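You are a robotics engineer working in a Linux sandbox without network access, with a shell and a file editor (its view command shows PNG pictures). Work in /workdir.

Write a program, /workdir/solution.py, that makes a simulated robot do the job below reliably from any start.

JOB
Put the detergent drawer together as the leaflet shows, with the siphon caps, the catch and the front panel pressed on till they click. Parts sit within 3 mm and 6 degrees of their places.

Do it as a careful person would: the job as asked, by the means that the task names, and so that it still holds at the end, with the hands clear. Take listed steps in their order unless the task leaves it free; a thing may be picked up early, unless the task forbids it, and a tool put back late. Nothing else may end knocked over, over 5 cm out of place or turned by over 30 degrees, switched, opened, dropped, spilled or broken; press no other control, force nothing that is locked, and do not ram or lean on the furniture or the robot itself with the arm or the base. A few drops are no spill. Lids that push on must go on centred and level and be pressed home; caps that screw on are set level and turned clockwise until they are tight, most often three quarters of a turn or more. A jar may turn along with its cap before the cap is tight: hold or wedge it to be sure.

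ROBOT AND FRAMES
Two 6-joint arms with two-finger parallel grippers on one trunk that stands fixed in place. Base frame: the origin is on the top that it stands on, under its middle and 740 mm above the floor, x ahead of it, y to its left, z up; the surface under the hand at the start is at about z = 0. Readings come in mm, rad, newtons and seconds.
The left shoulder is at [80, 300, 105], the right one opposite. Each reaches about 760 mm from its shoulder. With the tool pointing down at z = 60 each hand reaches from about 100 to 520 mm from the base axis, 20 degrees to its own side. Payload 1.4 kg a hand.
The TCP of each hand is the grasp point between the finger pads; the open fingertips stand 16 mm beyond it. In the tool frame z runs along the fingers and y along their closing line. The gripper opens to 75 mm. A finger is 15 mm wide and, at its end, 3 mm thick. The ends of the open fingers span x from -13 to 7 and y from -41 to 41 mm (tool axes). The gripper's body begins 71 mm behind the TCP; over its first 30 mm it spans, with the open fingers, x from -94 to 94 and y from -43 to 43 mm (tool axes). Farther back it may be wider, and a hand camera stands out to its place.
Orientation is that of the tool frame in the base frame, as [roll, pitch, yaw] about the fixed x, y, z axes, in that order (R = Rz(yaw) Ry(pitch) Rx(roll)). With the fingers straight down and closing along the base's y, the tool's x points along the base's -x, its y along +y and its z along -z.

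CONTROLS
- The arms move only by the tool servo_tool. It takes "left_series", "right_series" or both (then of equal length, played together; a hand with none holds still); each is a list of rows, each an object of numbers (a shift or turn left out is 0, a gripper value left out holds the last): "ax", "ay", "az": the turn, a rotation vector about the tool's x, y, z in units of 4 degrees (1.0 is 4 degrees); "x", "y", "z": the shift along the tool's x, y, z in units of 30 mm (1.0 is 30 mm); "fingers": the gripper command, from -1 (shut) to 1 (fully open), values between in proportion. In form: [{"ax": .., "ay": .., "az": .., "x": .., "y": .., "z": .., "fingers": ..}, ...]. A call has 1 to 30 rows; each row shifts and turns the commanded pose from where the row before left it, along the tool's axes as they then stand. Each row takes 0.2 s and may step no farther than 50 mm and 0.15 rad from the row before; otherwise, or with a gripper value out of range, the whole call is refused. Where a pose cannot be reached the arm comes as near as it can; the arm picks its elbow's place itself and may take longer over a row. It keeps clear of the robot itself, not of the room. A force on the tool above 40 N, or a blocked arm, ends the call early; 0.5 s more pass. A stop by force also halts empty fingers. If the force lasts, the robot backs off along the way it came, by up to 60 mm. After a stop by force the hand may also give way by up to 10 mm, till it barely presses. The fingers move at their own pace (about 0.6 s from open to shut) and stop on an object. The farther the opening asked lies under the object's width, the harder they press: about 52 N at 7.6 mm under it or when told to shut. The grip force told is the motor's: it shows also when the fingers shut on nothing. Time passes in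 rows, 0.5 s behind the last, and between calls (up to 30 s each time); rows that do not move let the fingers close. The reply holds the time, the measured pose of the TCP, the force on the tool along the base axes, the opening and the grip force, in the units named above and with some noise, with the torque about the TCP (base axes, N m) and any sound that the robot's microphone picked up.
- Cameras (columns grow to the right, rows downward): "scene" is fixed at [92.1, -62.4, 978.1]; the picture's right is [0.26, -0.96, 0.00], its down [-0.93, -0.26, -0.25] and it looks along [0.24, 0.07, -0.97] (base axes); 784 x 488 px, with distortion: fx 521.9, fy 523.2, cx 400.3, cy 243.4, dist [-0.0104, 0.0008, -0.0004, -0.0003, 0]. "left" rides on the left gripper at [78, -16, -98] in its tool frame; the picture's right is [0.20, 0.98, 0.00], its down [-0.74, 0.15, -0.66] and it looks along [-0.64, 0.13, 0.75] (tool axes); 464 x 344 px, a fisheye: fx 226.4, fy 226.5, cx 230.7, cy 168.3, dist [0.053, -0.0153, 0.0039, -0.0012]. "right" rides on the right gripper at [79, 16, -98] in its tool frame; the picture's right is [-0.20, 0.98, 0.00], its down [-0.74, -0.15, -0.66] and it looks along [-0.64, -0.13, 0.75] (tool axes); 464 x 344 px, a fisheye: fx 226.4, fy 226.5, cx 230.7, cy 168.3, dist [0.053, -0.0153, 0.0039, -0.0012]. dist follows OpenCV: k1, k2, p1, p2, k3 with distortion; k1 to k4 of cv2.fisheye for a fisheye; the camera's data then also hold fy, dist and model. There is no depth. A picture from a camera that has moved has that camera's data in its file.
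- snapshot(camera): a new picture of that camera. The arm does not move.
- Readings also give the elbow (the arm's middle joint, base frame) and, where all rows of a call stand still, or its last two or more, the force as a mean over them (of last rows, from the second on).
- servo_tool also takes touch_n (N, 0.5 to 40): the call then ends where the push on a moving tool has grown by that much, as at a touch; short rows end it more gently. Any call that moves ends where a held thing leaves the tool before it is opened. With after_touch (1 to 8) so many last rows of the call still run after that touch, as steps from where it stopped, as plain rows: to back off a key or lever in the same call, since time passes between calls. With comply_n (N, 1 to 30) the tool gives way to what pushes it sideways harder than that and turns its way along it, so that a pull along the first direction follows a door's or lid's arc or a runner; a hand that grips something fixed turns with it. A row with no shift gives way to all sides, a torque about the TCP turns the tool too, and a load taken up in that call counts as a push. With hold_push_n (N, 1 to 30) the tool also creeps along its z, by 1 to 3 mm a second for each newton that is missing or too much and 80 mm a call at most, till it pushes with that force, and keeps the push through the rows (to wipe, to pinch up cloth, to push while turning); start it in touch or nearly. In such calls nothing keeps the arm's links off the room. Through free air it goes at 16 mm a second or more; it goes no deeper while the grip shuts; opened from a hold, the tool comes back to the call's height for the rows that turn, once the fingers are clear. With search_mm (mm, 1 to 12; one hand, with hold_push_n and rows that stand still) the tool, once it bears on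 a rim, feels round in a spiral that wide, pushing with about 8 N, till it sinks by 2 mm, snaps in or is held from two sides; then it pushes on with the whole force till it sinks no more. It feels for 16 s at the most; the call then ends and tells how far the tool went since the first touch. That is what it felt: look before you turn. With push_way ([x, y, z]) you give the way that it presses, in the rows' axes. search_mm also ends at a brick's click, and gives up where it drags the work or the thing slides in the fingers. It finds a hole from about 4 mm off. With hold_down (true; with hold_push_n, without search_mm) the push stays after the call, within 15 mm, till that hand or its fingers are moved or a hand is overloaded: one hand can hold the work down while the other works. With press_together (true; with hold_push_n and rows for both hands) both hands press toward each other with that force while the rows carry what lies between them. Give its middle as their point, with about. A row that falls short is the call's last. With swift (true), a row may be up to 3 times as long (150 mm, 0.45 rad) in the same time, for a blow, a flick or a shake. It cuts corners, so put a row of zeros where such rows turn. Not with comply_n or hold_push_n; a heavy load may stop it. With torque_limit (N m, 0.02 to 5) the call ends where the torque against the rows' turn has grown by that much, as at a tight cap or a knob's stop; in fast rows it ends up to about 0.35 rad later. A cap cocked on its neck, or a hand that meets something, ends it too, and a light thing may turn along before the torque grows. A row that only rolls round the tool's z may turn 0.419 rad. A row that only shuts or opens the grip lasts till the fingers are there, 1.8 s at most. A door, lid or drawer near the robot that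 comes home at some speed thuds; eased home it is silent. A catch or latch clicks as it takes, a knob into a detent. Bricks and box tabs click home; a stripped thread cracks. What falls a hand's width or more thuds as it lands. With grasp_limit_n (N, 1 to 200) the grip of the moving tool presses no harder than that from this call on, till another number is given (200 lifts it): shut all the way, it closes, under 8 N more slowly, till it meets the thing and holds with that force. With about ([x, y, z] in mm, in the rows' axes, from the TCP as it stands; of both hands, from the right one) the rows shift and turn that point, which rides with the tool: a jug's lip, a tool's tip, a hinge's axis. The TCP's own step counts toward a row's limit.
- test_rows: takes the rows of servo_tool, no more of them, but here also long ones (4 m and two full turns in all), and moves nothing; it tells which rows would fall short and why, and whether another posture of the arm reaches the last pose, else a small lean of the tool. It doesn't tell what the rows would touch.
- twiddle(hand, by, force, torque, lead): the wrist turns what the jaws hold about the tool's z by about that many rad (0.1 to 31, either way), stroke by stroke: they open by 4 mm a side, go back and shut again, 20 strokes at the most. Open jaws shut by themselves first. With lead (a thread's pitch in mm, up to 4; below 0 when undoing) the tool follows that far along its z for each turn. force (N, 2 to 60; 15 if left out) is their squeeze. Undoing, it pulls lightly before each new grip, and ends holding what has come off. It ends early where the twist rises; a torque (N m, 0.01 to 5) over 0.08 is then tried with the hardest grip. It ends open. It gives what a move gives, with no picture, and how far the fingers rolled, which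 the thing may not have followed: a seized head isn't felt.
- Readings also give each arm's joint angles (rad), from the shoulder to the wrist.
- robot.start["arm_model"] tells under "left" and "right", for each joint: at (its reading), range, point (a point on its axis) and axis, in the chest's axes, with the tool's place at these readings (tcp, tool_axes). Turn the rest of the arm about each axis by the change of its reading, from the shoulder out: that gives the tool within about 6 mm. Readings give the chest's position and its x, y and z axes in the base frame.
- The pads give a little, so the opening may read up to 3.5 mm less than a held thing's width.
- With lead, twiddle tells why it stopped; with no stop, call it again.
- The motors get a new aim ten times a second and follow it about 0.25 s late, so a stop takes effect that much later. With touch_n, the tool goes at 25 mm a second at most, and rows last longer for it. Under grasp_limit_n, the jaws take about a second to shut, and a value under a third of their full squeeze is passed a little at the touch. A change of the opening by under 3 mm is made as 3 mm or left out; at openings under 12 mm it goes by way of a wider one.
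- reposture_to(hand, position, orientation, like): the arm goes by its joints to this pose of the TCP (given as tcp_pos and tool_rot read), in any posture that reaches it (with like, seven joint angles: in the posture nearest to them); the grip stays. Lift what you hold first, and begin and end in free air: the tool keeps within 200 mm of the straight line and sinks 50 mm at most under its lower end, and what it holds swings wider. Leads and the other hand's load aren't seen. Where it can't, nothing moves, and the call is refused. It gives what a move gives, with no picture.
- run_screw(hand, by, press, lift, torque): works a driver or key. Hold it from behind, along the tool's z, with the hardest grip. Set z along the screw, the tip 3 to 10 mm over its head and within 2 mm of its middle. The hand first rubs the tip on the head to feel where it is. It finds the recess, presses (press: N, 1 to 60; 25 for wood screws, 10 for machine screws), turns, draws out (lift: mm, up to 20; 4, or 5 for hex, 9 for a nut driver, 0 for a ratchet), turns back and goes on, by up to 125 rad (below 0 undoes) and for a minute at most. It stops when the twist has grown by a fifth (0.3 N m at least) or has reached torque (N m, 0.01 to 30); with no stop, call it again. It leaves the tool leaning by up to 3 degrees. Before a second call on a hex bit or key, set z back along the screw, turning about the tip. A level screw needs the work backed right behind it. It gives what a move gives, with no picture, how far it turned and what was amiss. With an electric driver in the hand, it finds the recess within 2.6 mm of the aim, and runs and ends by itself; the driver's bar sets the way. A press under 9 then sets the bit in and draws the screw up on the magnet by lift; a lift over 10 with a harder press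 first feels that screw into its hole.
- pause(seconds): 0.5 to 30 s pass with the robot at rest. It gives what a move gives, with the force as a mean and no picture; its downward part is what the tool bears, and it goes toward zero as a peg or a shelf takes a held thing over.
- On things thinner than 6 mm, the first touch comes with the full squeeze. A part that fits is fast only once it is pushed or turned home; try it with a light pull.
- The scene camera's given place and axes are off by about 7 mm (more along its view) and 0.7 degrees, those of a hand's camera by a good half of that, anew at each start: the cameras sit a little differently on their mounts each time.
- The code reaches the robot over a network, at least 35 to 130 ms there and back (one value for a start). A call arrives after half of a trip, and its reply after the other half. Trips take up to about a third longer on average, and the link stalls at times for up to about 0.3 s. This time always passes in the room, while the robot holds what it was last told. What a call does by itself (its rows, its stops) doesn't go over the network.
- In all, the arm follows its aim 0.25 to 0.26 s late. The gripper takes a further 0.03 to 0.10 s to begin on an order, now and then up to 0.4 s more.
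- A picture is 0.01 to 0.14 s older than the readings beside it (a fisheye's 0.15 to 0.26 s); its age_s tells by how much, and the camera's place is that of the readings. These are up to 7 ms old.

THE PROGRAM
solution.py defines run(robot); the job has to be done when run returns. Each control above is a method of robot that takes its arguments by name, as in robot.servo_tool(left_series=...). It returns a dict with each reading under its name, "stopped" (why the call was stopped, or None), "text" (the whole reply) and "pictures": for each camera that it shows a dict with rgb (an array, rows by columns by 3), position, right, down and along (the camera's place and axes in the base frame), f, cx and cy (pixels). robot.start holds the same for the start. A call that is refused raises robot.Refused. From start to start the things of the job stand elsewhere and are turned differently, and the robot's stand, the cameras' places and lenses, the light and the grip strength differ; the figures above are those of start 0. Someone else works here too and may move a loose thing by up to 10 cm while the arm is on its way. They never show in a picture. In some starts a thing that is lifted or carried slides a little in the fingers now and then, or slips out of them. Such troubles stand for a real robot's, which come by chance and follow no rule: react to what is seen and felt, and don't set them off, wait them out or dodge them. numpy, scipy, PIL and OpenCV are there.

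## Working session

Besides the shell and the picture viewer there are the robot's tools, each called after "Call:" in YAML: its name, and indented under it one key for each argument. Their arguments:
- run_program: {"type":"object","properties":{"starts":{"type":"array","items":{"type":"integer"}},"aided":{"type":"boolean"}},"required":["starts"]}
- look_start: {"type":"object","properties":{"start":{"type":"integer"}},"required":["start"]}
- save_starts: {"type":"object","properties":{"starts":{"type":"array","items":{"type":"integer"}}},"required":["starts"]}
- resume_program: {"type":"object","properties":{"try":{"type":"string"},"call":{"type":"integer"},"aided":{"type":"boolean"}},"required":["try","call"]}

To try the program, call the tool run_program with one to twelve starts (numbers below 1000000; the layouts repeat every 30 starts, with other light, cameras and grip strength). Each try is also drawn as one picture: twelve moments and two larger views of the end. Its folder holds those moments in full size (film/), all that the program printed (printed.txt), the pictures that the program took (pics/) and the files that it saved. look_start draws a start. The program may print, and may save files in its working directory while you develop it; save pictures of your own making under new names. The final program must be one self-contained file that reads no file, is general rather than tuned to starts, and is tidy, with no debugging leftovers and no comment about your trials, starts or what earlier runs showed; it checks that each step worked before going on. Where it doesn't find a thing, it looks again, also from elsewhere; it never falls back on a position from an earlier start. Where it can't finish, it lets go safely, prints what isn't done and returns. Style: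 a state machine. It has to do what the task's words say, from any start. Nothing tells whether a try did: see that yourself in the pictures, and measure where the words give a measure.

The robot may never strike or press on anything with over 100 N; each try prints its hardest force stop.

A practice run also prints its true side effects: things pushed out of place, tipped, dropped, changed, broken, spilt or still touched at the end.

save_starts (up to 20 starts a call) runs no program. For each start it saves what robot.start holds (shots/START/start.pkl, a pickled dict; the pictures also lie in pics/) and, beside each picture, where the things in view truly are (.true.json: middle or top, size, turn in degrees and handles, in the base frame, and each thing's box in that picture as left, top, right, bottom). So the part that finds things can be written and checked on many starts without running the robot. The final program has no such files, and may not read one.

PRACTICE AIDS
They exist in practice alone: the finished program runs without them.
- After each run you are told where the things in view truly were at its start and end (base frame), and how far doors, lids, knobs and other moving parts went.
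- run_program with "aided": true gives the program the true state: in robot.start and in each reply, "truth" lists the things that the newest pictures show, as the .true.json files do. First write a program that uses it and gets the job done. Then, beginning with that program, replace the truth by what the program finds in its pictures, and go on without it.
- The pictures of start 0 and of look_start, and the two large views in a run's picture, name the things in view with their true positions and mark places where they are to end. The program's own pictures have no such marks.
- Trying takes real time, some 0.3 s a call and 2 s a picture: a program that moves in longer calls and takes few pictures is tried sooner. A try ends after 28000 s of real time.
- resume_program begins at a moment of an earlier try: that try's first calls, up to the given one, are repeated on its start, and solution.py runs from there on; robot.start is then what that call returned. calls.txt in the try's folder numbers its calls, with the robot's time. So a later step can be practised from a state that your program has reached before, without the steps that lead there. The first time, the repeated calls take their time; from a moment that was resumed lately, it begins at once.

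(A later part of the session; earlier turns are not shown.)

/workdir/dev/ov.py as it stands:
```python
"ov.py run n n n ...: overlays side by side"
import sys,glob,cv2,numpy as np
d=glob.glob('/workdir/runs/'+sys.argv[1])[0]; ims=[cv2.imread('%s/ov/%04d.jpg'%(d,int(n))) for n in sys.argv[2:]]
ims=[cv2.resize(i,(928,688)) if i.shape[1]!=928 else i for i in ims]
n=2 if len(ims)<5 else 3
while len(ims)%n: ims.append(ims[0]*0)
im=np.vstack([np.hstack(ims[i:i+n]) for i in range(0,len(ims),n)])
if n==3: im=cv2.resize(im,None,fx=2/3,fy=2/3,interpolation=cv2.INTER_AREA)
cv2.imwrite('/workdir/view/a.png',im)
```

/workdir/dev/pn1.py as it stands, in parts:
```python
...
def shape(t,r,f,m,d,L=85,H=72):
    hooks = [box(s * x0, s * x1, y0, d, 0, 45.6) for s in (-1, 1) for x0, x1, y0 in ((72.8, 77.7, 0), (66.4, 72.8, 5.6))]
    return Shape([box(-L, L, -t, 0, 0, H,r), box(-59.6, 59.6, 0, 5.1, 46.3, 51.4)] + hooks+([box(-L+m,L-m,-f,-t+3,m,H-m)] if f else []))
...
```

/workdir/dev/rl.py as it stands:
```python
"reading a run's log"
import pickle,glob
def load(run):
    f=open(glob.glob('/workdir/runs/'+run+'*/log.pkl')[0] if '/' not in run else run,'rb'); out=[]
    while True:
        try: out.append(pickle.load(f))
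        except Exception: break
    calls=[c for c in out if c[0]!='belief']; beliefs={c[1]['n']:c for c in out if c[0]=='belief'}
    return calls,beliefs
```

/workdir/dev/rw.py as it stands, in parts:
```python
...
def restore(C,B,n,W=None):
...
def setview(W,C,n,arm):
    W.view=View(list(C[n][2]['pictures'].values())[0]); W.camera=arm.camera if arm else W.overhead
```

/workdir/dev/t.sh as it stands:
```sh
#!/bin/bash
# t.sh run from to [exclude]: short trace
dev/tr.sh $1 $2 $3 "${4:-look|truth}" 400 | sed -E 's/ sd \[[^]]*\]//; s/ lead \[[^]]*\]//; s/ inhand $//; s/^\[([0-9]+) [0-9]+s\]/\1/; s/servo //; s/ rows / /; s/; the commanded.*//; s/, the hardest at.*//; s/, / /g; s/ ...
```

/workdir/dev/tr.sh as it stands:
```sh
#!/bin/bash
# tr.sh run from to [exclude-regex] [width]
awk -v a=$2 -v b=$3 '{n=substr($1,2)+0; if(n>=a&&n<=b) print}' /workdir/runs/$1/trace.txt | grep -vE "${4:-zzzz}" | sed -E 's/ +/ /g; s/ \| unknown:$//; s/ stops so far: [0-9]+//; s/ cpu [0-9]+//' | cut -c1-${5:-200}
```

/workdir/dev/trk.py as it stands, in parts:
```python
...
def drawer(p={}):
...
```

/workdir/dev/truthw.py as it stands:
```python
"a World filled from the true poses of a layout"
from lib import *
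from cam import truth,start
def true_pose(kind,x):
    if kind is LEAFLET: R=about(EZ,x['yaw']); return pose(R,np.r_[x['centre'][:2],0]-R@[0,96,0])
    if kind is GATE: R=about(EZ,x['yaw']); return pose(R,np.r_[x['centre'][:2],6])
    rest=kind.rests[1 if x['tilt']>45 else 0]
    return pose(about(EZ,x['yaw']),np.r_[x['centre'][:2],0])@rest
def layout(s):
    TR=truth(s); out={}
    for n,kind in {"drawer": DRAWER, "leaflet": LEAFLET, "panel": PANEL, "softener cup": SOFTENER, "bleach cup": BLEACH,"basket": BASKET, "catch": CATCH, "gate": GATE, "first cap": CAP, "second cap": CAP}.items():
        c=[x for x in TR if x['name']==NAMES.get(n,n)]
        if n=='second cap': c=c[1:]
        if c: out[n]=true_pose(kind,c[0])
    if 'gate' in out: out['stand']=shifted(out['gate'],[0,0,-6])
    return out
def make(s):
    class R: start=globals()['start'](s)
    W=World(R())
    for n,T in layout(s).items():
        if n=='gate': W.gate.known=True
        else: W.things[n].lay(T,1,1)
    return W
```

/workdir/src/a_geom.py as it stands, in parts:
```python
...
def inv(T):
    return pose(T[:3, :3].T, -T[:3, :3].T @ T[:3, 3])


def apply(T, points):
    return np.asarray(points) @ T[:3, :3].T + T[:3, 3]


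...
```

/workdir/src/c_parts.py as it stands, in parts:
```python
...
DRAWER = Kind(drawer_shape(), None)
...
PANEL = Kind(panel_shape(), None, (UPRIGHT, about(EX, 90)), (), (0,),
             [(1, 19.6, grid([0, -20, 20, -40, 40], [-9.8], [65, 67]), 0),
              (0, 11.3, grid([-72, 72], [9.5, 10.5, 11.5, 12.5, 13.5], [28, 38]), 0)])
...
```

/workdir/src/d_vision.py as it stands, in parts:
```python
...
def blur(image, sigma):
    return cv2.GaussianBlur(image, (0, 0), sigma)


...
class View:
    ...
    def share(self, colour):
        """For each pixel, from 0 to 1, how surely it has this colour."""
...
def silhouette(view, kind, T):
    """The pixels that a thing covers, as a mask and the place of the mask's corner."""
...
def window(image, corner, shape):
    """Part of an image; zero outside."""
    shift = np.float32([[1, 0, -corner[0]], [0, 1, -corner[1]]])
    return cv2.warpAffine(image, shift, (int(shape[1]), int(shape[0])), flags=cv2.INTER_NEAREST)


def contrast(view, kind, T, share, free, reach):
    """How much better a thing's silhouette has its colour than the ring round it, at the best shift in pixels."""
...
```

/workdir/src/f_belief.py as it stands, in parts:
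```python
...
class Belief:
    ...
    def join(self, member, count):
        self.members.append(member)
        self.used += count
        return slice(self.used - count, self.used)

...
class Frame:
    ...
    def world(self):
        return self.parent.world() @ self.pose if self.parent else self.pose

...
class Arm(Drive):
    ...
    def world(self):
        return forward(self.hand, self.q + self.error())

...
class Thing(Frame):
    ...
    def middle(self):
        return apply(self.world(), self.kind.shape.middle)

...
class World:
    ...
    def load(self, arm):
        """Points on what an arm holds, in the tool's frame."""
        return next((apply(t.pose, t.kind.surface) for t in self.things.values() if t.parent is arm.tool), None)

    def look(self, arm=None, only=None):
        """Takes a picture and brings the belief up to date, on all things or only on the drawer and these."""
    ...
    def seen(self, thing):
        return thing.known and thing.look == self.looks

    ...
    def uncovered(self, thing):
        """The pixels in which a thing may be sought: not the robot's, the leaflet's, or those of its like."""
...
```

View /workdir/view/b.png

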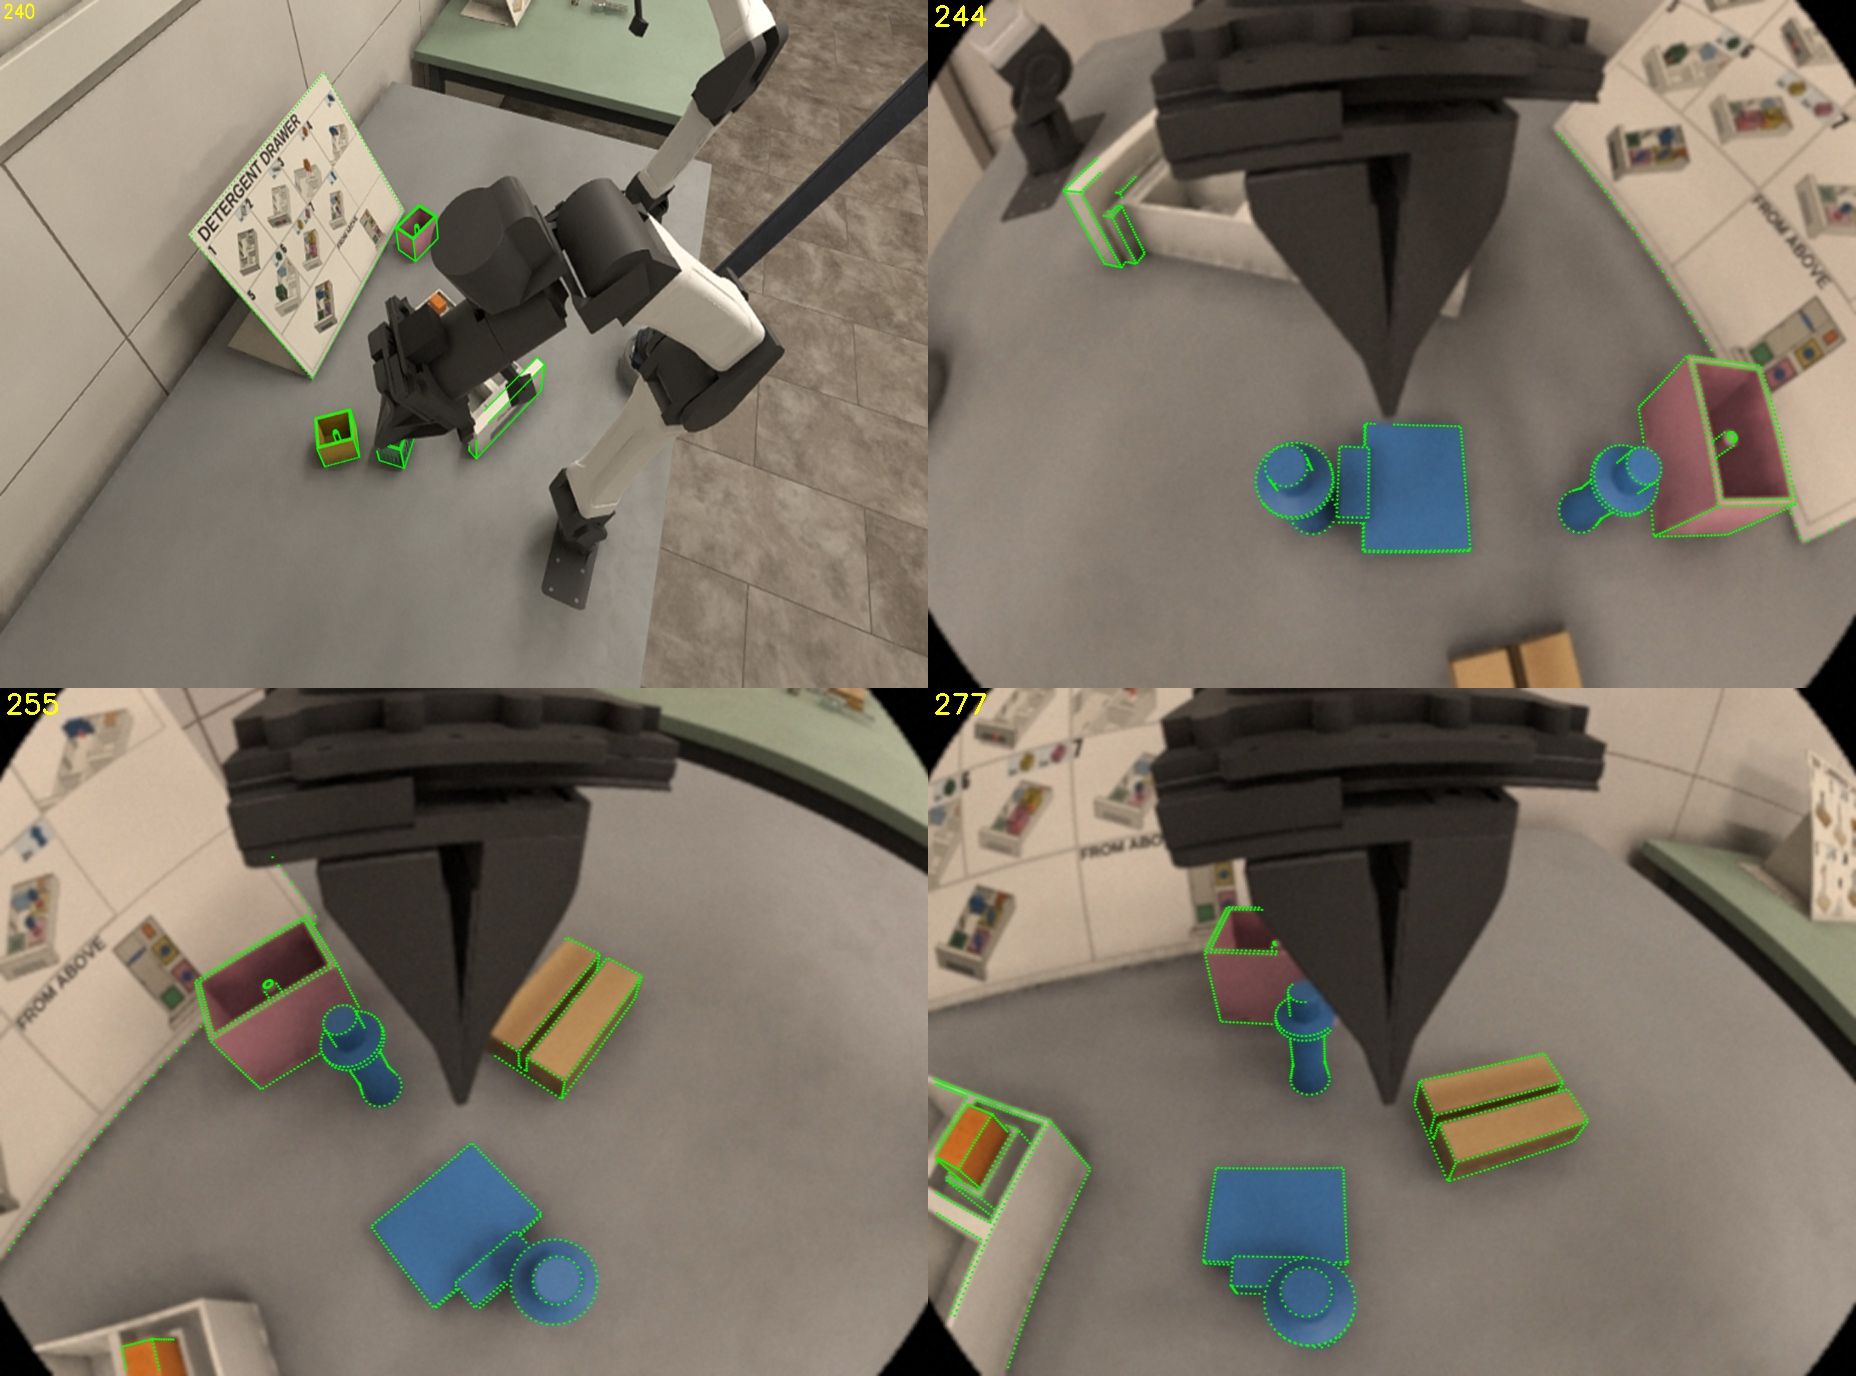

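```bash
cd /workdir; dev/t.sh 022_start157 244 266 "look|truth" 170 | grep -v "^$" | head -40; echo; grep -h "\] plan .* \(left\|right\) w\|\] sweep\|\] put_away\|\] back_off\|\] inspect" runs/022_start158/trace.txt | awk '{n=substr($1,2)+0} n>380 && n<520' | cut -c1-140; echo; grep -h "\] plan .* \(left\|right\) w\|\] sweep\|\] put_away\|\] back_off\|\] inspect" runs/022_start162/trace.txt | awk '{n=substr($1,2)+0} n>570' | cut -c1-140; echo;  grep -h "\] plan .* \(left\|right\) w\|\] sweep\|\] put_away\|\] back_off\|\] inspect" runs/022_start165/trace.txt | awk '{n=substr($1,2)+0} n>340 && n<620' | cut -c1-140
```

```text
244 plan gate
244 sweep gate
245 r 27 [334.0 -129.0 110.8] F [5.2 3.6 2.4] w 0.0 44.4 
246 r 5 [335.3 -128.2 91.3] F [-0.1 0.8 3.1] w 0.0 44.4 
247 r 8 [336.3 -129.6 85.7] F [0.8 -2.1 2.4] w 0.0 44.5 
248 off 2.47 [1.85 -1.53 59.88] [-0.35 -0.3 -0.16]
249 r 8 [334.2 -127.9 85.5] F [-0.3 -1.5 3.6] w 0.0 44.3 
250 off 0.52 [-0.4 0.14 59.57] [-0.19 -0.04 -0.08]
251 r 13 [335.1 -126.3 25.8] F [0.2 -0.2 2.8] w 0.0 44.1 
251 glide short by [0.8 -1.3 0.2]
251 sink to 0.0 got -0.2
252 r 23 [396.8 -70.1 30.8] F [-6.0 -4.7 -1.4] w 0.0 44.6 
252 glide short by [0.6 -1.4 -2.7]
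253 r 12 [394.4 -70.9 116.2] F [0.8 -0.3 -2.5] w 0.0 44.8 
253 inspect gate
254 r 12 [382.7 -111.7 115.2] F [6.3 2.4 1.2] w 0.0 44.4 
255 plan gate
255 inspect gate
256 r 12 [392.4 -123.1 138.6] F [5.1 1.1 1.7] w 0.0 44.6 
257 plan gate
257 sweep gate
258 r 13 [338.7 -126.2 114.6] F [5.2 0.1 1.5] w 0.0 44.2 
259 r 5 [340.0 -127.3 94.6] F [-0.6 0.8 2.5] w 0.0 44.6 
260 r 8 [339.2 -125.7 88.4] F [0.6 -0.1 2.0] w 0.0 44.5 
261 off 1.57 [0.47 -1.43 60.22] [-0.48 0.34 -0.11]
262 r 15 [338.6 -123.7 28.0] F [0.3 -1.2 3.0] w 0.0 44.4 
262 glide short by [1.4 -0.3 0.4]
262 sink to 0.0 got -0.4
263 r 23 [408.6 -73.6 33.4] F [-5.4 -2.9 -1.5] w 0.0 44.4 
263 glide short by [0.2 -2. -2.2]
264 r 12 [406.5 -72.6 119.2] F [0.1 -0.9 -3.3] w 0.0 43.7 
264 inspect gate
265 r 22 [378.9 -77.6 117.0] F [-6.1 -4.7 -3.2] w 0.0 44.3 
266 plan gate
266 inspect gate

[384 779s] sweep first cap cpu 94
[393 806s] inspect first cap cpu 95
[395 809s] inspect first cap cpu 99
[397 816s] sweep first cap cpu 103
[406 839s] inspect first cap cpu 103
[408 843s] inspect first cap cpu 107
[410 850s] sweep first cap cpu 109
[419 873s] inspect first cap cpu 111
[421 877s] inspect first cap cpu 114
[423 882s] sweep first cap cpu 116
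[432 906s] inspect first cap cpu 117
[434 910s] plan first cap right w 18 pad [ 0. -3. 26.] +16 +4 [ 306. -404.   14.] [ 409. -463.   11.]
[458 950s] plan first cap right w 16 pad [ 0.  0. 62.] -41 +45 [ 383. -481.   14.] [ 380. -440.    0.]
[482 1001s] plan first cap right w 16 pad [ 0.  0. 62.] +15 +15 [ 379. -438.   33.] final
[513 1053s] plan second cap right w 16 pad [ 0. -3. 64.] -29 +60 [ 186. -541.   14.] [ 220. -480.    0.]

[590 1230s] plan second cap left w 16 pad [ 0.  0. 62.] -41 +45 [345.  39.  14.] [340.  40.   0.]
[611 1280s] plan second cap left w 16 pad [ 0.  0. 62.] +15 +15 [341.  39.  33.] final
[621 1300s] back_off second cap cpu 177
[623 1302s] plan second cap right w 16 pad [ 0.  0. 62.] -41 +45 [324.  22.  14.] [260.  40.   0.]
[648 1361s] plan second cap left w 16 pad [ 0.  0. 62.] +15 +15 [259.  41.  33.] final
[652 1376s] inspect second cap cpu 196
[654 1381s] plan second cap left w 16 pad [ 0.  0. 62.] +15 +15 [259.  41.  33.] final
[656 1386s] inspect second cap cpu 198
[658 1391s] plan second cap left w 16 pad [ 0.  0. 62.] +15 +15 [259.  40.  33.] final

[351 727s] plan bleach cup left w 60 pad [ 0.  0. 36.] -15 -15 [497. 509.  25.] [427. 333.  25.]
[374 769s] plan bleach cup left w 60 pad [ 0.  0. 36.] -45 +45 [421. 358.  25.] [420. 320.   0.]
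[396 812s] plan bleach cup left w 60 pad [ 0.  0. 55.] +15 +15 [422. 321.  28.] final
[513 950s] put_away bleach cup cpu 106
[528 980s] plan bleach cup right w 60 pad [13.  0. 36.] -45 +45 [301.  -0.  28.] [ 240. -180.   25.]
[552 1032s] plan bleach cup left w 60 pad [ 0.  0. 36.] -45 +45 [ 219. -161.   25.] [300.   0.   0.]
[576 1081s] plan bleach cup left w 60 pad [ 0.  0. 55.] +0 +0 [300.   0.  28.] final
[611 1130s] plan softener cup left w 3 pad [ 0. 37. 56.] -30 -30 [491. -19.  28.] final
```

```bash
cd /workdir; dev/t.sh 022_start165 396 450 "servo|glide" 210 | grep -v "^$" | head -70
```

```text
396 look left drawer:0.92/84%/x1 bleach:0.52/85%/x0 | unknown: gate
396 vs truth drawer(-7 4 0 t0/0 y-97/-97) bleach(-6 5 -0 t0/180 y106/106)
396 plan bleach cup
396 plan bleach cup left w 60 pad [0. 0. 55.] +15 +15 [422. 321. 28.] final
396 reach bleach cup
398 look left drawer:0.96/49%/x2 bleach:0.55/80%/x1 | unknown: gate
398 vs truth drawer(-7 4 0 t0/0 y-97/-97) bleach(-6 5 -0 t0/180 y105/106)
398 straddle bleach cup
401 look left drawer:0.90/38%/x1 bleach:0.56/93%/x2 | unknown: gate
401 vs truth drawer(-7 4 0 t0/0 y-97/-97) bleach(-6 5 -0 t0/180 y106/106)
401 off 3.53 [2.4 -2.2 20.48] [0.1 -0.03 -0.42]
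403 look left drawer:0.88/38%/x1 bleach:0.56/93%/x1 | unknown: gate
403 vs truth drawer(-7 4 0 t0/0 y-97/-97) bleach(-6 5 -0 t0/180 y105/106)
403 off 1.16 [0.15 1.05 17.24] [-0.04 0.07 0.21]
404 sink to 0.3 got 0.3
405 look left drawer:0.89/34%/x0 bleach:0.56/93%/x1 | unknown: gate
405 vs truth drawer(-7 4 0 t0/0 y-97/-97) bleach(-6 5 -0 t0/180 y105/106)
405 off 0.87 [-0.66 -0.38 0.38] [-0.03 0.09 0.2 ]
405 grip bleach cup
407 carry bleach cup
408 look left drawer:0.91/55%/x0 bleach cup:MISS(0.49) | unknown: gate
408 vs truth drawer(-7 4 0 t0/0 y-97/-97) bleach(-6 4 0 t0/180 y106/106)
410 look left drawer:0.90/51%/x5 panel:0.71/54%/x6 catch:0.88/69%/x2 leaflet:0.98/36%/x1 bleach cup:MISS(0.49) | unknown: gate
410 vs truth drawer(-7 4 0 t0/0 y-97/-97) panel(-7 4 1 t0/0 y-98/-97) bleach(-6 4 -1 t1/179 y82/82) catch(-6 4 0 t0/0 y83/82)
410 watch bleach cup
413 look right drawer:0.82/36%/x3 bleach:0.79/53%/x2 | unknown: gate
413 vs truth drawer(-7 4 1 t0/0 y-97/-97) bleach(-6 5 1 t1/179 y82/82)
413 enter bleach cup
415 look left drawer:0.87/56%/x2 bleach cup:MISS(0.49) | unknown: gate
415 vs truth drawer(-7 4 1 t0/0 y-97/-97) bleach(-7 3 -0 t1/179 y83/83)
416 look right drawer:0.78/35%/x1 bleach:0.76/63%/x5 | unknown: gate
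416 vs truth drawer(-7 4 1 t0/0 y-97/-97) bleach(-7 4 0 t1/179 y83/83)
416 off 2.49 [-0.62 2.38 45.12] [0.75 0.34 -0.05] inhand [0.77 -0.14 -1.08 0.38 -0.33 0.39]
418 look left drawer:0.85/55%/x0 bleach cup:MISS(0.49) | unknown: gate
418 vs truth drawer(-7 4 1 t0/0 y-97/-97) bleach(-6 4 0 t0/179 y83/83)
419 look right drawer:0.78/36%/x1 bleach:0.72/62%/x1 | unknown: gate
419 vs truth drawer(-7 4 1 t0/0 y-97/-97) bleach(-6 4 1 t0/179 y83/83)
419 off 0.37 [0.31 -0.13 46.14] [0.05 0.08 0.05] inhand [0.66 -0.17 -1.15 0.48 -0.31 0.38]
420 sink to 34.0 got 41.2
420 enter bleach cup
422 look left drawer:0.85/55%/x1 bleach cup:MISS(0.50) | unknown: gate
422 vs truth drawer(-7 4 1 t0/0 y-97/-97) bleach(-6 4 0 t0/179 y82/83)
423 look right drawer:0.81/36%/x1 bleach:0.75/62%/x1 | unknown: gate
423 vs truth drawer(-7 4 1 t0/0 y-97/-97) bleach(-6 4 1 t0/179 y82/83)
423 off 0.63 [0.54 0.09 46.22] [-0.1 0.03 -0.15] inhand [0.61 -0.22 -1.23 0.52 -0.39 0.37]
424 sink to 34.0 got 41.5
424 enter bleach cup
426 look left drawer:0.86/53%/x1 bleach cup:MISS(0.49) | unknown: gate
426 vs truth drawer(-7 4 1 t0/0 y-97/-97) bleach(-6 4 1 t1/179 y83/83)
427 look right drawer:0.79/36%/x1 bleach:0.74/62%/x1 | unknown: gate
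427 vs truth drawer(-7 4 1 t0/0 y-97/-97) bleach(-6 4 1 t0/179 y83/83)
427 off 0.76 [-0.71 0.23 46.42] [-0.12 -0.02 0.03] inhand [0.49 -0.24 -0.98 0.59 -0.52 0.38]
428 sink to 34.0 got 41.2
428 enter bleach cup
430 look left drawer:0.87/55%/x0 bleach cup:MISS(0.49) | unknown: gate
430 vs truth drawer(-7 4 1 t0/0 y-97/-97) bleach(-6 4 0 t0/179 y83/83)
431 look right drawer:0.81/36%/x0 bleach:0.77/63%/x1 | unknown: gate
431 vs truth drawer(-7 4 1 t0/0 y-97/-97) bleach(-6 4 1 t0/179 y83/83)
431 off 1.20 [0.07 1.09 44.95] [0.3 -0.23 0.19] inhand [0.48 -0.27 -1.12 0.6 -0.63 0.44]
433 look left drawer:0.84/55%/x1 bleach cup:MISS(0.49) | unknown: gate
433 vs truth drawer(-7 4 1 t0/0 y-97/-97) bleach(-6 4 1 t0/179 y83/83)
434 look right drawer:0.78/36%/x0 bleach:0.76/61%/x0 | unknown: gate
434 vs truth drawer(-7 4 1 t0/0 y-97/-97) bleach(-6 4 1 t0/179 y83/83)
434 off 0.71 [-0.24 -0.44 45.2 ] [-0.01 0.08 0.32] inhand [0.47 -0.28 -1.12 0.63 -0.63 0.39]
435 sink to 34.0 got 41.3
435 enter bleach cup
437 look left drawer:0.84/52%/x1 bleach cup:MISS(0.49) | unknown: gate
437 vs truth drawer(-7 4 1 t0/0 y-97/-97) bleach(-6 4 -0 t0/179 y83/83)
438 look right drawer:0.77/34%/x0 bleach:0.75/61%/x0 | unknown: gate
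438 vs truth drawer(-7 4 1 t0/0 y-97/-97) bleach(-6 4 1 t0/179 y83/83)
```

```bash
cd /workdir; ls runs/022_start165/ov | awk '{n=$1+0} n>395 && n<430' | tr '\n' ' '; echo; dev/t.sh 022_start162 604 624 "glide" 200 | grep -v "^$" | head -60
```

```text
0396.jpg 0398.jpg 0401.jpg 0403.jpg 0405.jpg 0408.jpg 0410.jpg 0413.jpg 0415.jpg 0416.jpg 0418.jpg 0419.jpg 0422.jpg 0423.jpg 0426.jpg 0427.jpg 
604 l 7 [332.7 35.1 93.5] F [-0.9 -0.1 1.9] w 14.8 50.6 
605 l 8 [331.5 34.9 82.3] F [0.7 -0.1 2.3] w 14.8 50.9 
606 look left drawer:0.74/59%/x4 second cap:MISS(0.49) | unknown: gate
606 vs truth drawer(6 2 -1 t0/0 y-89/-89) second(7 2 -1 t1/1 y-75/169)
606 off 1.65 [-0.86 1.36 7.1 ] [0.48 0.34 0.21] inhand [-1.68 0. 0.3 0. 0.22 -0. ]
607 l 6 [331.3 33.4 73.6] F [0.6 -0.7 4.8] w 14.8 50.4 
607 sink to -2.0 got -1.4
607 release second cap
608 l 3 [331.3 33.3 73.9] F [1.4 1.2 0.4] w 14.8 50.8 
609 l 2 [331.3 33.3 73.9] F [-0.3 1.4 -0.4] w 35.8 0.0 
610 l 9 [332.1 34.1 123.6] F [1.0 0.3 -2.8] w 35.8 0.1 
611 look left drawer:0.69/69%/x1 second:0.62/81%/x5 | unknown: gate
611 vs truth drawer(6 2 -1 t0/0 y-88/-89) second(7 2 -1 t0/0 y-76/168)
611 plan second cap
611 plan second cap left w 16 pad [0. 0. 62.] +15 +15 [341. 39. 33.] final
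611 reach second cap
612 l 30 [326.0 40.6 136.1] F [-5.5 3.6 -3.0] w 74.8 0.0 
613 l 8 [334.7 36.1 104.8] F [-4.8 2.9 -1.5] w 74.8 0.1 
614 look left drawer:0.54/38%/x2 panel:0.60/78%/x1 softener:0.75/43%/x2 second:0.79/100%/x3 bleach:0.69/44%/x11 stand:0.83/56%/x2 first:0.65/76%/x3 basket:0.76/28%/x0 catch:0.78/63%/x1 | unknown: gate
614 vs truth drawer(6 2 -0 t0/0 y-89/-89) panel(4 1 -0 t0/0 y-89/-89) softener(5 1 0 t0/0 y91/-89) bleach(6 1 -0 t0/0 y91/91) basket(5 1 -0 t0/0 y91/90) catch(6 3 -1 t0/0 y91/90) first(6 2 -1 t0/0 y-5
614 straddle second cap
615 l 4 [333.8 36.9 96.5] F [-0.5 -0.9 2.0] w 35.8 0.0 
616 l 8 [332.5 36.2 88.4] F [0.4 0.5 3.0] w 35.8 0.0 
617 look left drawer:0.47/24%/x22 second:0.72/100%/x11 | unknown: gate
617 vs truth drawer(6 2 -1 t0/0 y-89/-89) second(6 1 -1 t0/0 y149/168)
617 off 1.17 [-0.27 0.76 21.23] [0.31 -0.08 0.63]
618 l 7 [332.2 35.4 67.1] F [-0.1 0.3 3.0] w 35.8 0.0 
618 sink to 0.3 got -0.3
619 look left second:0.68/100%/x2 | unknown: gate
619 vs truth second(6 1 -1 t0/0 y149/168)
619 off 0.63 [-0.36 0.29 -0.88] [0.23 0.04 -0.78]
619 grip second cap
620 l 2 [330.4 31.3 70.5] F [-0.8 0.5 3.7] w 7.6 0.0 
621 l 2 [330.4 32.2 68.8] F [-0.9 0.0 2.2] w 35.6 0.0 
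621 back_off second cap
622 l 8 [329.9 32.4 107.2] F [-1.0 0.7 -3.4] w 35.6 0.1 
623 look left second:0.74/91%/x4 | unknown: gate
623 vs truth second(7 3 -0 t86/85 y140/141)
623 plan second cap
623 plan second cap right w 16 pad [0. 0. 62.] -41 +45 [324. 22. 14.] [260. 40. 0.]
623 reach second cap
624 l 21 [267.5 442.4 390.3] F [0.4 -1.2 -4.2] w 0.0 39.0 
```

```bash
cd /workdir; grep "vs truth" runs/022_start158/trace.txt | awk '{n=substr($1,2)+0} n>382 && n<436' | sed -E 's/.*\[([0-9]+) .*(first\([^)]*\)).*/\1 \2/' | cut -c1-60 | tr '\n' ';'; python3 dev/ov.py 022_start158 384 397 410 423 434 395
```

```text
384 first(-10 -13 -0 t86/86 y82/-96);388 first(-11 -13 -0 t86/86 y82/-96);390 first(-11 -13 -0 t86/86 y82/-96);395 first(-10 -10 -0 t86/86 y70/-108);397 first(-10 -10 -0 t86/86 y70/-108);401 first(-10 -10 -0 t86/86 y69/-108);403 first(-10 -10 -0 t86/86 y69/-108);408 first(-9 -12 -0 t86/86 y71/-107);410 first(-10 -12 -0 t86/86 y71/-107);414 first(-10 -12 -0 t86/86 y71/-107);416 first(-10 -12 -0 t86/86 y71/-107);421 first(-10 -11 -0 t86/86 y65/-113);423 first(-10 -12 -0 t86/86 y65/-113);427 first(-10 -12 -0 t86/86 y65/-113);429 first(-10 -11 -0 t86/86 y65/-113);434 first(-10 -10 -0 t86/86 y64/-116);
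```

View /workdir/view/a.png

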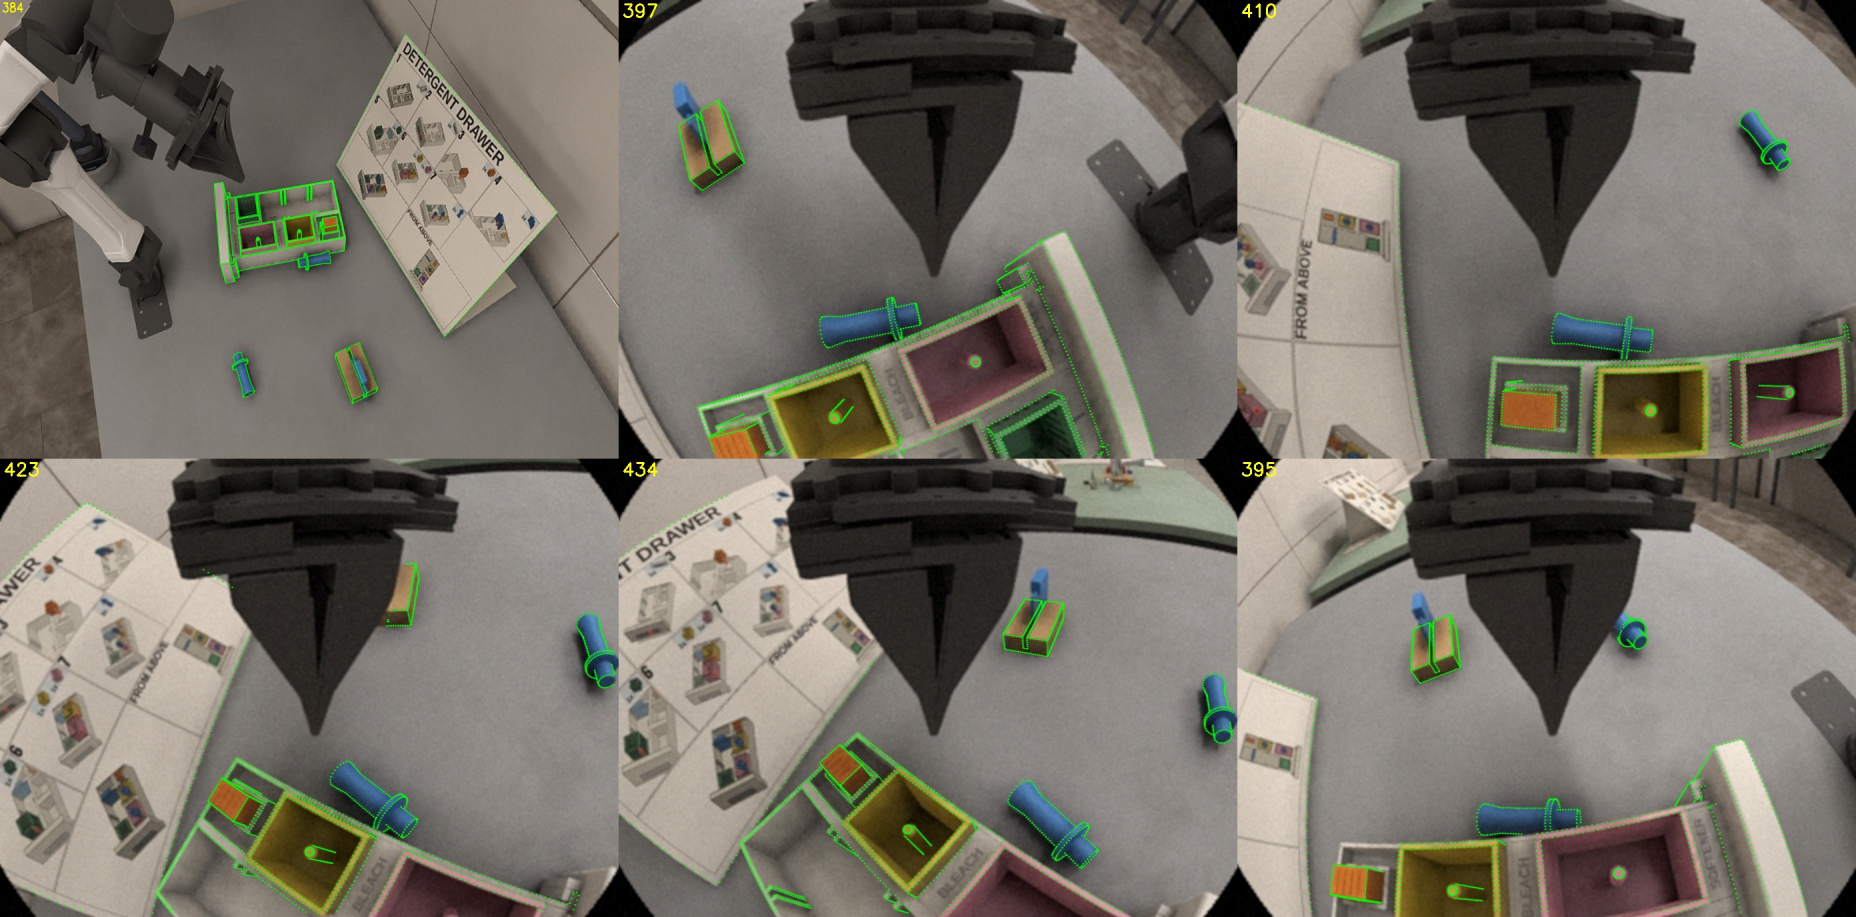

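```bash
cd /workdir; cat dev/rw.py; find runs -name log.pkl -size +1M | wc -l; find runs -name log.pkl -size +1M | sort | head -30 | tr '\n' ' '; ls runs/019_start150 runs/017_start121; ls runs/019_start150/pics | wc -l
```

```text
"a World restored from a run's belief dump before picture n"
from lib import *
from rl import load
def restore(C,B,n,W=None):
    class R:
        start=C[0][2]
        def snapshot(s,camera): return C[s.n][2]
    if W is None: W=World(R())
    W.robot.n=n; _,k,d=B[n]; c=d['cov']; W.belief.cov=c.copy() if len(c)==STATES else np.insert(np.insert(c,[48]*6,0,0),[48]*6,0,1); W.overhead.pose=d['overhead']; W.looks=d['looks']
    for a,(q,e,w,t,c) in zip(W.arms,d['arms']): a.q,a.errors,a.width,a.tool.pose,a.camera.pose=q,e.copy(),w,t,c
    par={**W.things,**{a.hand:a.tool for a in W.arms}}
    for name,(v,p) in d['things'].items(): vars(W.things[name]).update({k:x for k,x in v.items() if k!='rows'}); W.things[name].parent=par.get(p)
    if 'guise' in d: W.guise.pose,W.guise.parent=d['guise'][0],par.get(d['guise'][1])
    else:
        for t in W.things.values():
            if t.held(): W.guise.put(t,np.eye(4),misjudgement(t.kind.shape,t.within(t.parent.parent.camera)[0]))
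    arm=next((a for a in W.arms if a.hand==k['arm']),None); only=k['only'] and [W.things[x] for x in k['only']]
    return W,arm,only
def setview(W,C,n,arm):
    W.view=View(list(C[n][2]['pictures'].values())[0]); W.camera=arm.camera if arm else W.overhead
26
runs/004_start17/log.pkl runs/005_start17/log.pkl runs/006_start25/log.pkl runs/007_start27/log.pkl runs/009_start30/log.pkl runs/009_start37/log.pkl runs/009_start38/log.pkl runs/009_start43/log.pkl runs/011_start30/log.pkl runs/011_start60/log.pkl runs/014_start0/log.pkl runs/019_start145/log.pkl runs/020_start150/log.pkl runs/021_start150/log.pkl runs/022_start156/log.pkl runs/022_start157/log.pkl runs/022_start158/log.pkl runs/022_start159/log.pkl runs/022_start160/log.pkl runs/022_start161/log.pkl runs/022_start162/log.pkl runs/022_start163/log.pkl runs/022_start164/log.pkl runs/022_start165/log.pkl runs/022_start166/log.pkl runs/022_start167/log.pkl runs/017_start121:
calls.txt
film.png
jobs
ov
printed.txt
solution.py
trace.txt

runs/019_start150:
calls.txt
film.png
jobs
ov
printed.txt
solution.py
trace.txt
0ls: cannot access 'runs/019_start150/pics': No such file or directory
```

```bash
cd /workdir/dev; mkdir -p surveys; cat > mksurv.py <<'EOF'
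import sys,glob,pickle
for d in sorted(sum([glob.glob('/workdir/runs/%s/log.pkl'%p) for p in sys.argv[1:]],[])):
    f=open(d,'rb'); out=open('/workdir/dev/surveys/%s.pkl'%d.split('/')[-2],'wb'); n=0
    while n<=12:
        c=pickle.load(f); pickle.dump(c,out); n+=c[0]!='belief'
EOF
python3 mksurv.py '022*' '019_start145'; du -sh surveys; cat > white.py <<'EOF'
from rw import *
from truthw import true_pose
for p in sorted(glob.glob('surveys/*.pkl')):
    C,B=load(p); W=None; W,arm,only=restore(C,B,12); setview(W,C,12,arm)
    TR={x['name']:x for n in B for x in C[n][2].get('truth',[])}
    bias=W.drawer.middle()-TR['detergent drawer']['centre']; out=[]
    for n in sorted(B):
        W,arm,only=restore(C,B,n,W); setview(W,C,n,arm); v=W.view; W.look(arm,[])
        if not W.seen(W.drawer): continue
        x=TR['drawer front panel']; T=W.drawer.world()@inv(true_pose(DRAWER,TR['detergent drawer']))@true_pose(PANEL,x)
        Tc=inv(W.camera.world())@T
        if apply(Tc,PANEL.shape.middle)[2]<50: continue
        mask,corner=silhouette(v,PANEL,Tc); mask=cv2.erode(mask,np.ones((3,3),np.uint8))
        free=W.uncovered(W.things['panel']); m=(mask>0)&(window(free,corner,mask.shape)>0)
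        if m.sum()<0.6*mask.sum(): continue
        cream=blur((v.chroma.sum(-1)*0.7/(v.light+12)).astype(np.float32),1)/0.08; ll=np.log((v.light+10)/v.level).astype(np.float32)
        base=np.percentile((cream+ll)[v.usable>0],35); ring=(cv2.dilate(mask,np.ones((11,11),np.uint8))-cv2.dilate(mask,np.ones((7,7),np.uint8))>0)&(window(free,corner,mask.shape)>0)
        c,l=window(cream,corner,mask.shape),window(ll,corner,mask.shape)
        out.append('%d%s c%.2f/%.2f l%.2f,%.2f/%.2f b%.2f k%.2f'%(n,'h' if arm else 's',np.median(c[m]),np.median(c[ring]),*np.percentile(l[m],[15,50]),np.median(l[ring]),base,contrast(v,PANEL,Tc,v.share(None),free,3)[0]))
    print(p[-7:-4],x['tilt'],' | '.join(out),flush=True)
EOF
python3 white.py
```

```text
90M	surveys
145 90 3s c-0.03/-0.54 l0.35,0.52/-0.05 b-0.46 k0.89 | 4h c0.39/-0.16 l0.01,0.68/0.15 b0.01 k0.91 | 5h c0.50/-0.07 l0.11,0.42/0.05 b-0.02 k0.88 | 7h c0.34/-0.31 l0.29,0.45/-0.09 b-0.26 k0.92
156 0 3s c0.39/-0.06 l-0.21,0.22/-0.28 b-0.14 k0.81 | 5h c0.82/0.08 l-0.35,-0.08/-0.14 b-0.05 k0.87 | 7h c0.52/0.03 l-0.31,0.15/-0.21 b-0.10 k0.90 | 12s c0.43/-0.05 l-0.13,0.26/-0.28 b-0.13 k0.82
157 90 3s c-0.13/-0.46 l0.23,0.42/-0.31 b-0.47 k0.86 | 5h c0.45/0.03 l0.03,0.27/-0.02 b-0.01 k0.87 | 7h c0.38/-0.14 l-0.06,0.27/-0.17 b-0.18 k0.87
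158 90 4h c0.33/-0.15 l-0.23,0.42/0.06 b-0.08 k0.84 | 5h c0.42/-0.10 l0.16,0.43/-0.14 b-0.12 k0.97 | 10h c0.29/-0.19 l0.29,0.49/-0.05 b-0.14 k0.94
159 90 3s c-0.04/-0.57 l0.15,0.38/-0.15 b-0.52 k0.91 | 4h c0.34/-0.15 l0.26,0.58/0.03 b0.01 k0.93 | 5h c0.48/0.14 l0.12,0.37/-0.07 b0.01 k0.92 | 7h c0.20/-0.35 l0.24,0.35/-0.20 b-0.34 k0.94 | 10h c0.20/-0.18 l0.24,0.37/-0.23 b-0.26 k0.97
160 0 5h c0.38/0.02 l-0.00,0.29/-0.06 b0.01 k0.79 | 7h c0.08/-0.28 l-0.04,0.26/-0.20 b-0.35 k0.83
161 90 3s c0.39/-0.12 l0.36,0.48/-0.12 b-0.01 k0.98 | 4h c0.17/-0.25 l0.55,0.63/0.12 b-0.04 k0.98 | 5h c0.45/-0.08 l0.06,0.34/0.01 b-0.02 k0.87 | 7h c0.19/-0.28 l0.26,0.39/-0.15 b-0.28 k0.96 | 12s c0.41/-0.13 l0.36,0.48/-0.12 b-0.00 k0.97
162 90 3s c0.22/-0.27 l-0.09,0.31/-0.09 b-0.22 k0.86 | 7h c0.46/-0.06 l0.03,0.32/-0.11 b-0.10 k0.91 | 12s c0.02/-0.46 l-0.04,0.36/-0.09 b-0.39 k0.84
163 90 3s c0.34/-0.20 l0.31,0.42/-0.11 b-0.13 k0.91 | 4h c0.29/-0.21 l0.26,0.61/0.06 b-0.03 k0.93 | 5h c0.51/-0.01 l0.11,0.38/0.03 b-0.02 k0.72 | 7h c0.23/-0.33 l0.20,0.37/-0.14 b-0.32 k0.92 | 10h c0.37/-0.18 l0.18,0.37/-0.23 b-0.18 k0.85 | 12s c0.36/-0.16 l0.33,0.44/-0.10 b-0.09 k0.91
164 0 4h c0.44/-0.31 l-0.36,0.10/0.25 b-0.03 k0.84 | 5h c0.87/-0.02 l-0.50,-0.10/-0.04 b-0.04 k0.66 | 7h c0.33/-0.22 l-0.60,0.16/-0.11 b-0.25 k0.83
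165 90 3s c0.35/-0.18 l-0.09,0.35/-0.14 b-0.12 k0.77 | 5h c0.41/0.17 l-0.26,0.11/-0.10 b-0.03 k0.59 | 7h c0.40/-0.11 l-0.23,0.23/-0.21 b-0.16 k0.76 | 12s c0.31/-0.20 l-0.08,0.34/-0.12 b-0.15 k0.77
166 90 3s c0.20/-0.19 l-0.63,0.09/-0.25 b-0.31 k0.66 | 5h c0.47/0.01 l-0.02,0.22/-0.07 b-0.10 k0.89 | 7h c0.41/-0.02 l0.02,0.25/-0.21 b-0.20 k0.95 | 12s c0.06/-0.36 l-0.66,0.08/-0.19 b-0.45 k0.68
167 0 7h c0.14/-0.38 l-0.58,0.19/-0.18 b-0.54 k0.89 | 12s c-0.27/-0.72 l-0.27,-0.01/-0.28 b0.02 k0.00
```

```bash
cd /workdir; dev/t.sh 022_start157 196 222 "servo|glide" 260 | grep -v "^$" | grep -i "gate\|stand" | head -24; python3 dev/ov.py 022_start156 133 135 137 131
```

```text
197 look left drawer:0.83/69%/x4 catch:0.69/63%/x1 | unknown: stand gate
199 look right drawer:0.84/36%/x14 catch:0.55/38%/x1 | unknown: stand gate
200 look left drawer:0.85/65%/x1 catch:0.57/61%/x0 | unknown: stand gate
202 look right drawer:0.86/37%/x3 catch:0.69/52%/x2 | unknown: stand gate
203 look left drawer:0.85/65%/x1 catch:0.63/61%/x1 | unknown: stand gate
213 look right drawer:0.83/36%/x1 catch:0.56/34%/x3 | unknown: stand gate
216 look right drawer:0.81/51%/x1 catch:0.86/67%/x0 | unknown: stand gate
216 plan gate
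216 search gate
220 look scene panel:0.67/75%/x1 bleach:0.89/100%/x1 basket:0.71/39%/x1 softener:0.77/100%/x1 leaflet:0.97/100%/x8 second cap:MISS(0.00) | unknown: stand gate
222 look right softener:0.85/71%/x2 second:0.76/84%/x2 leaflet:0.81/34%/x1 stand:0.74/75%/x0 gate:0.72/50%/x1
222 vs truth softener(-8 -20 -0 t0/0 y-20/-17) gate(-12 -15 -0 t3/3 y-93/-90) second(-9 -18 -1 t0/0 y-0/-82)
222 plan gate
222 plan gate right w 12 pad [0. 0. 58.] -30 -30 [386. -225. 37.] final
222 reach gate
```

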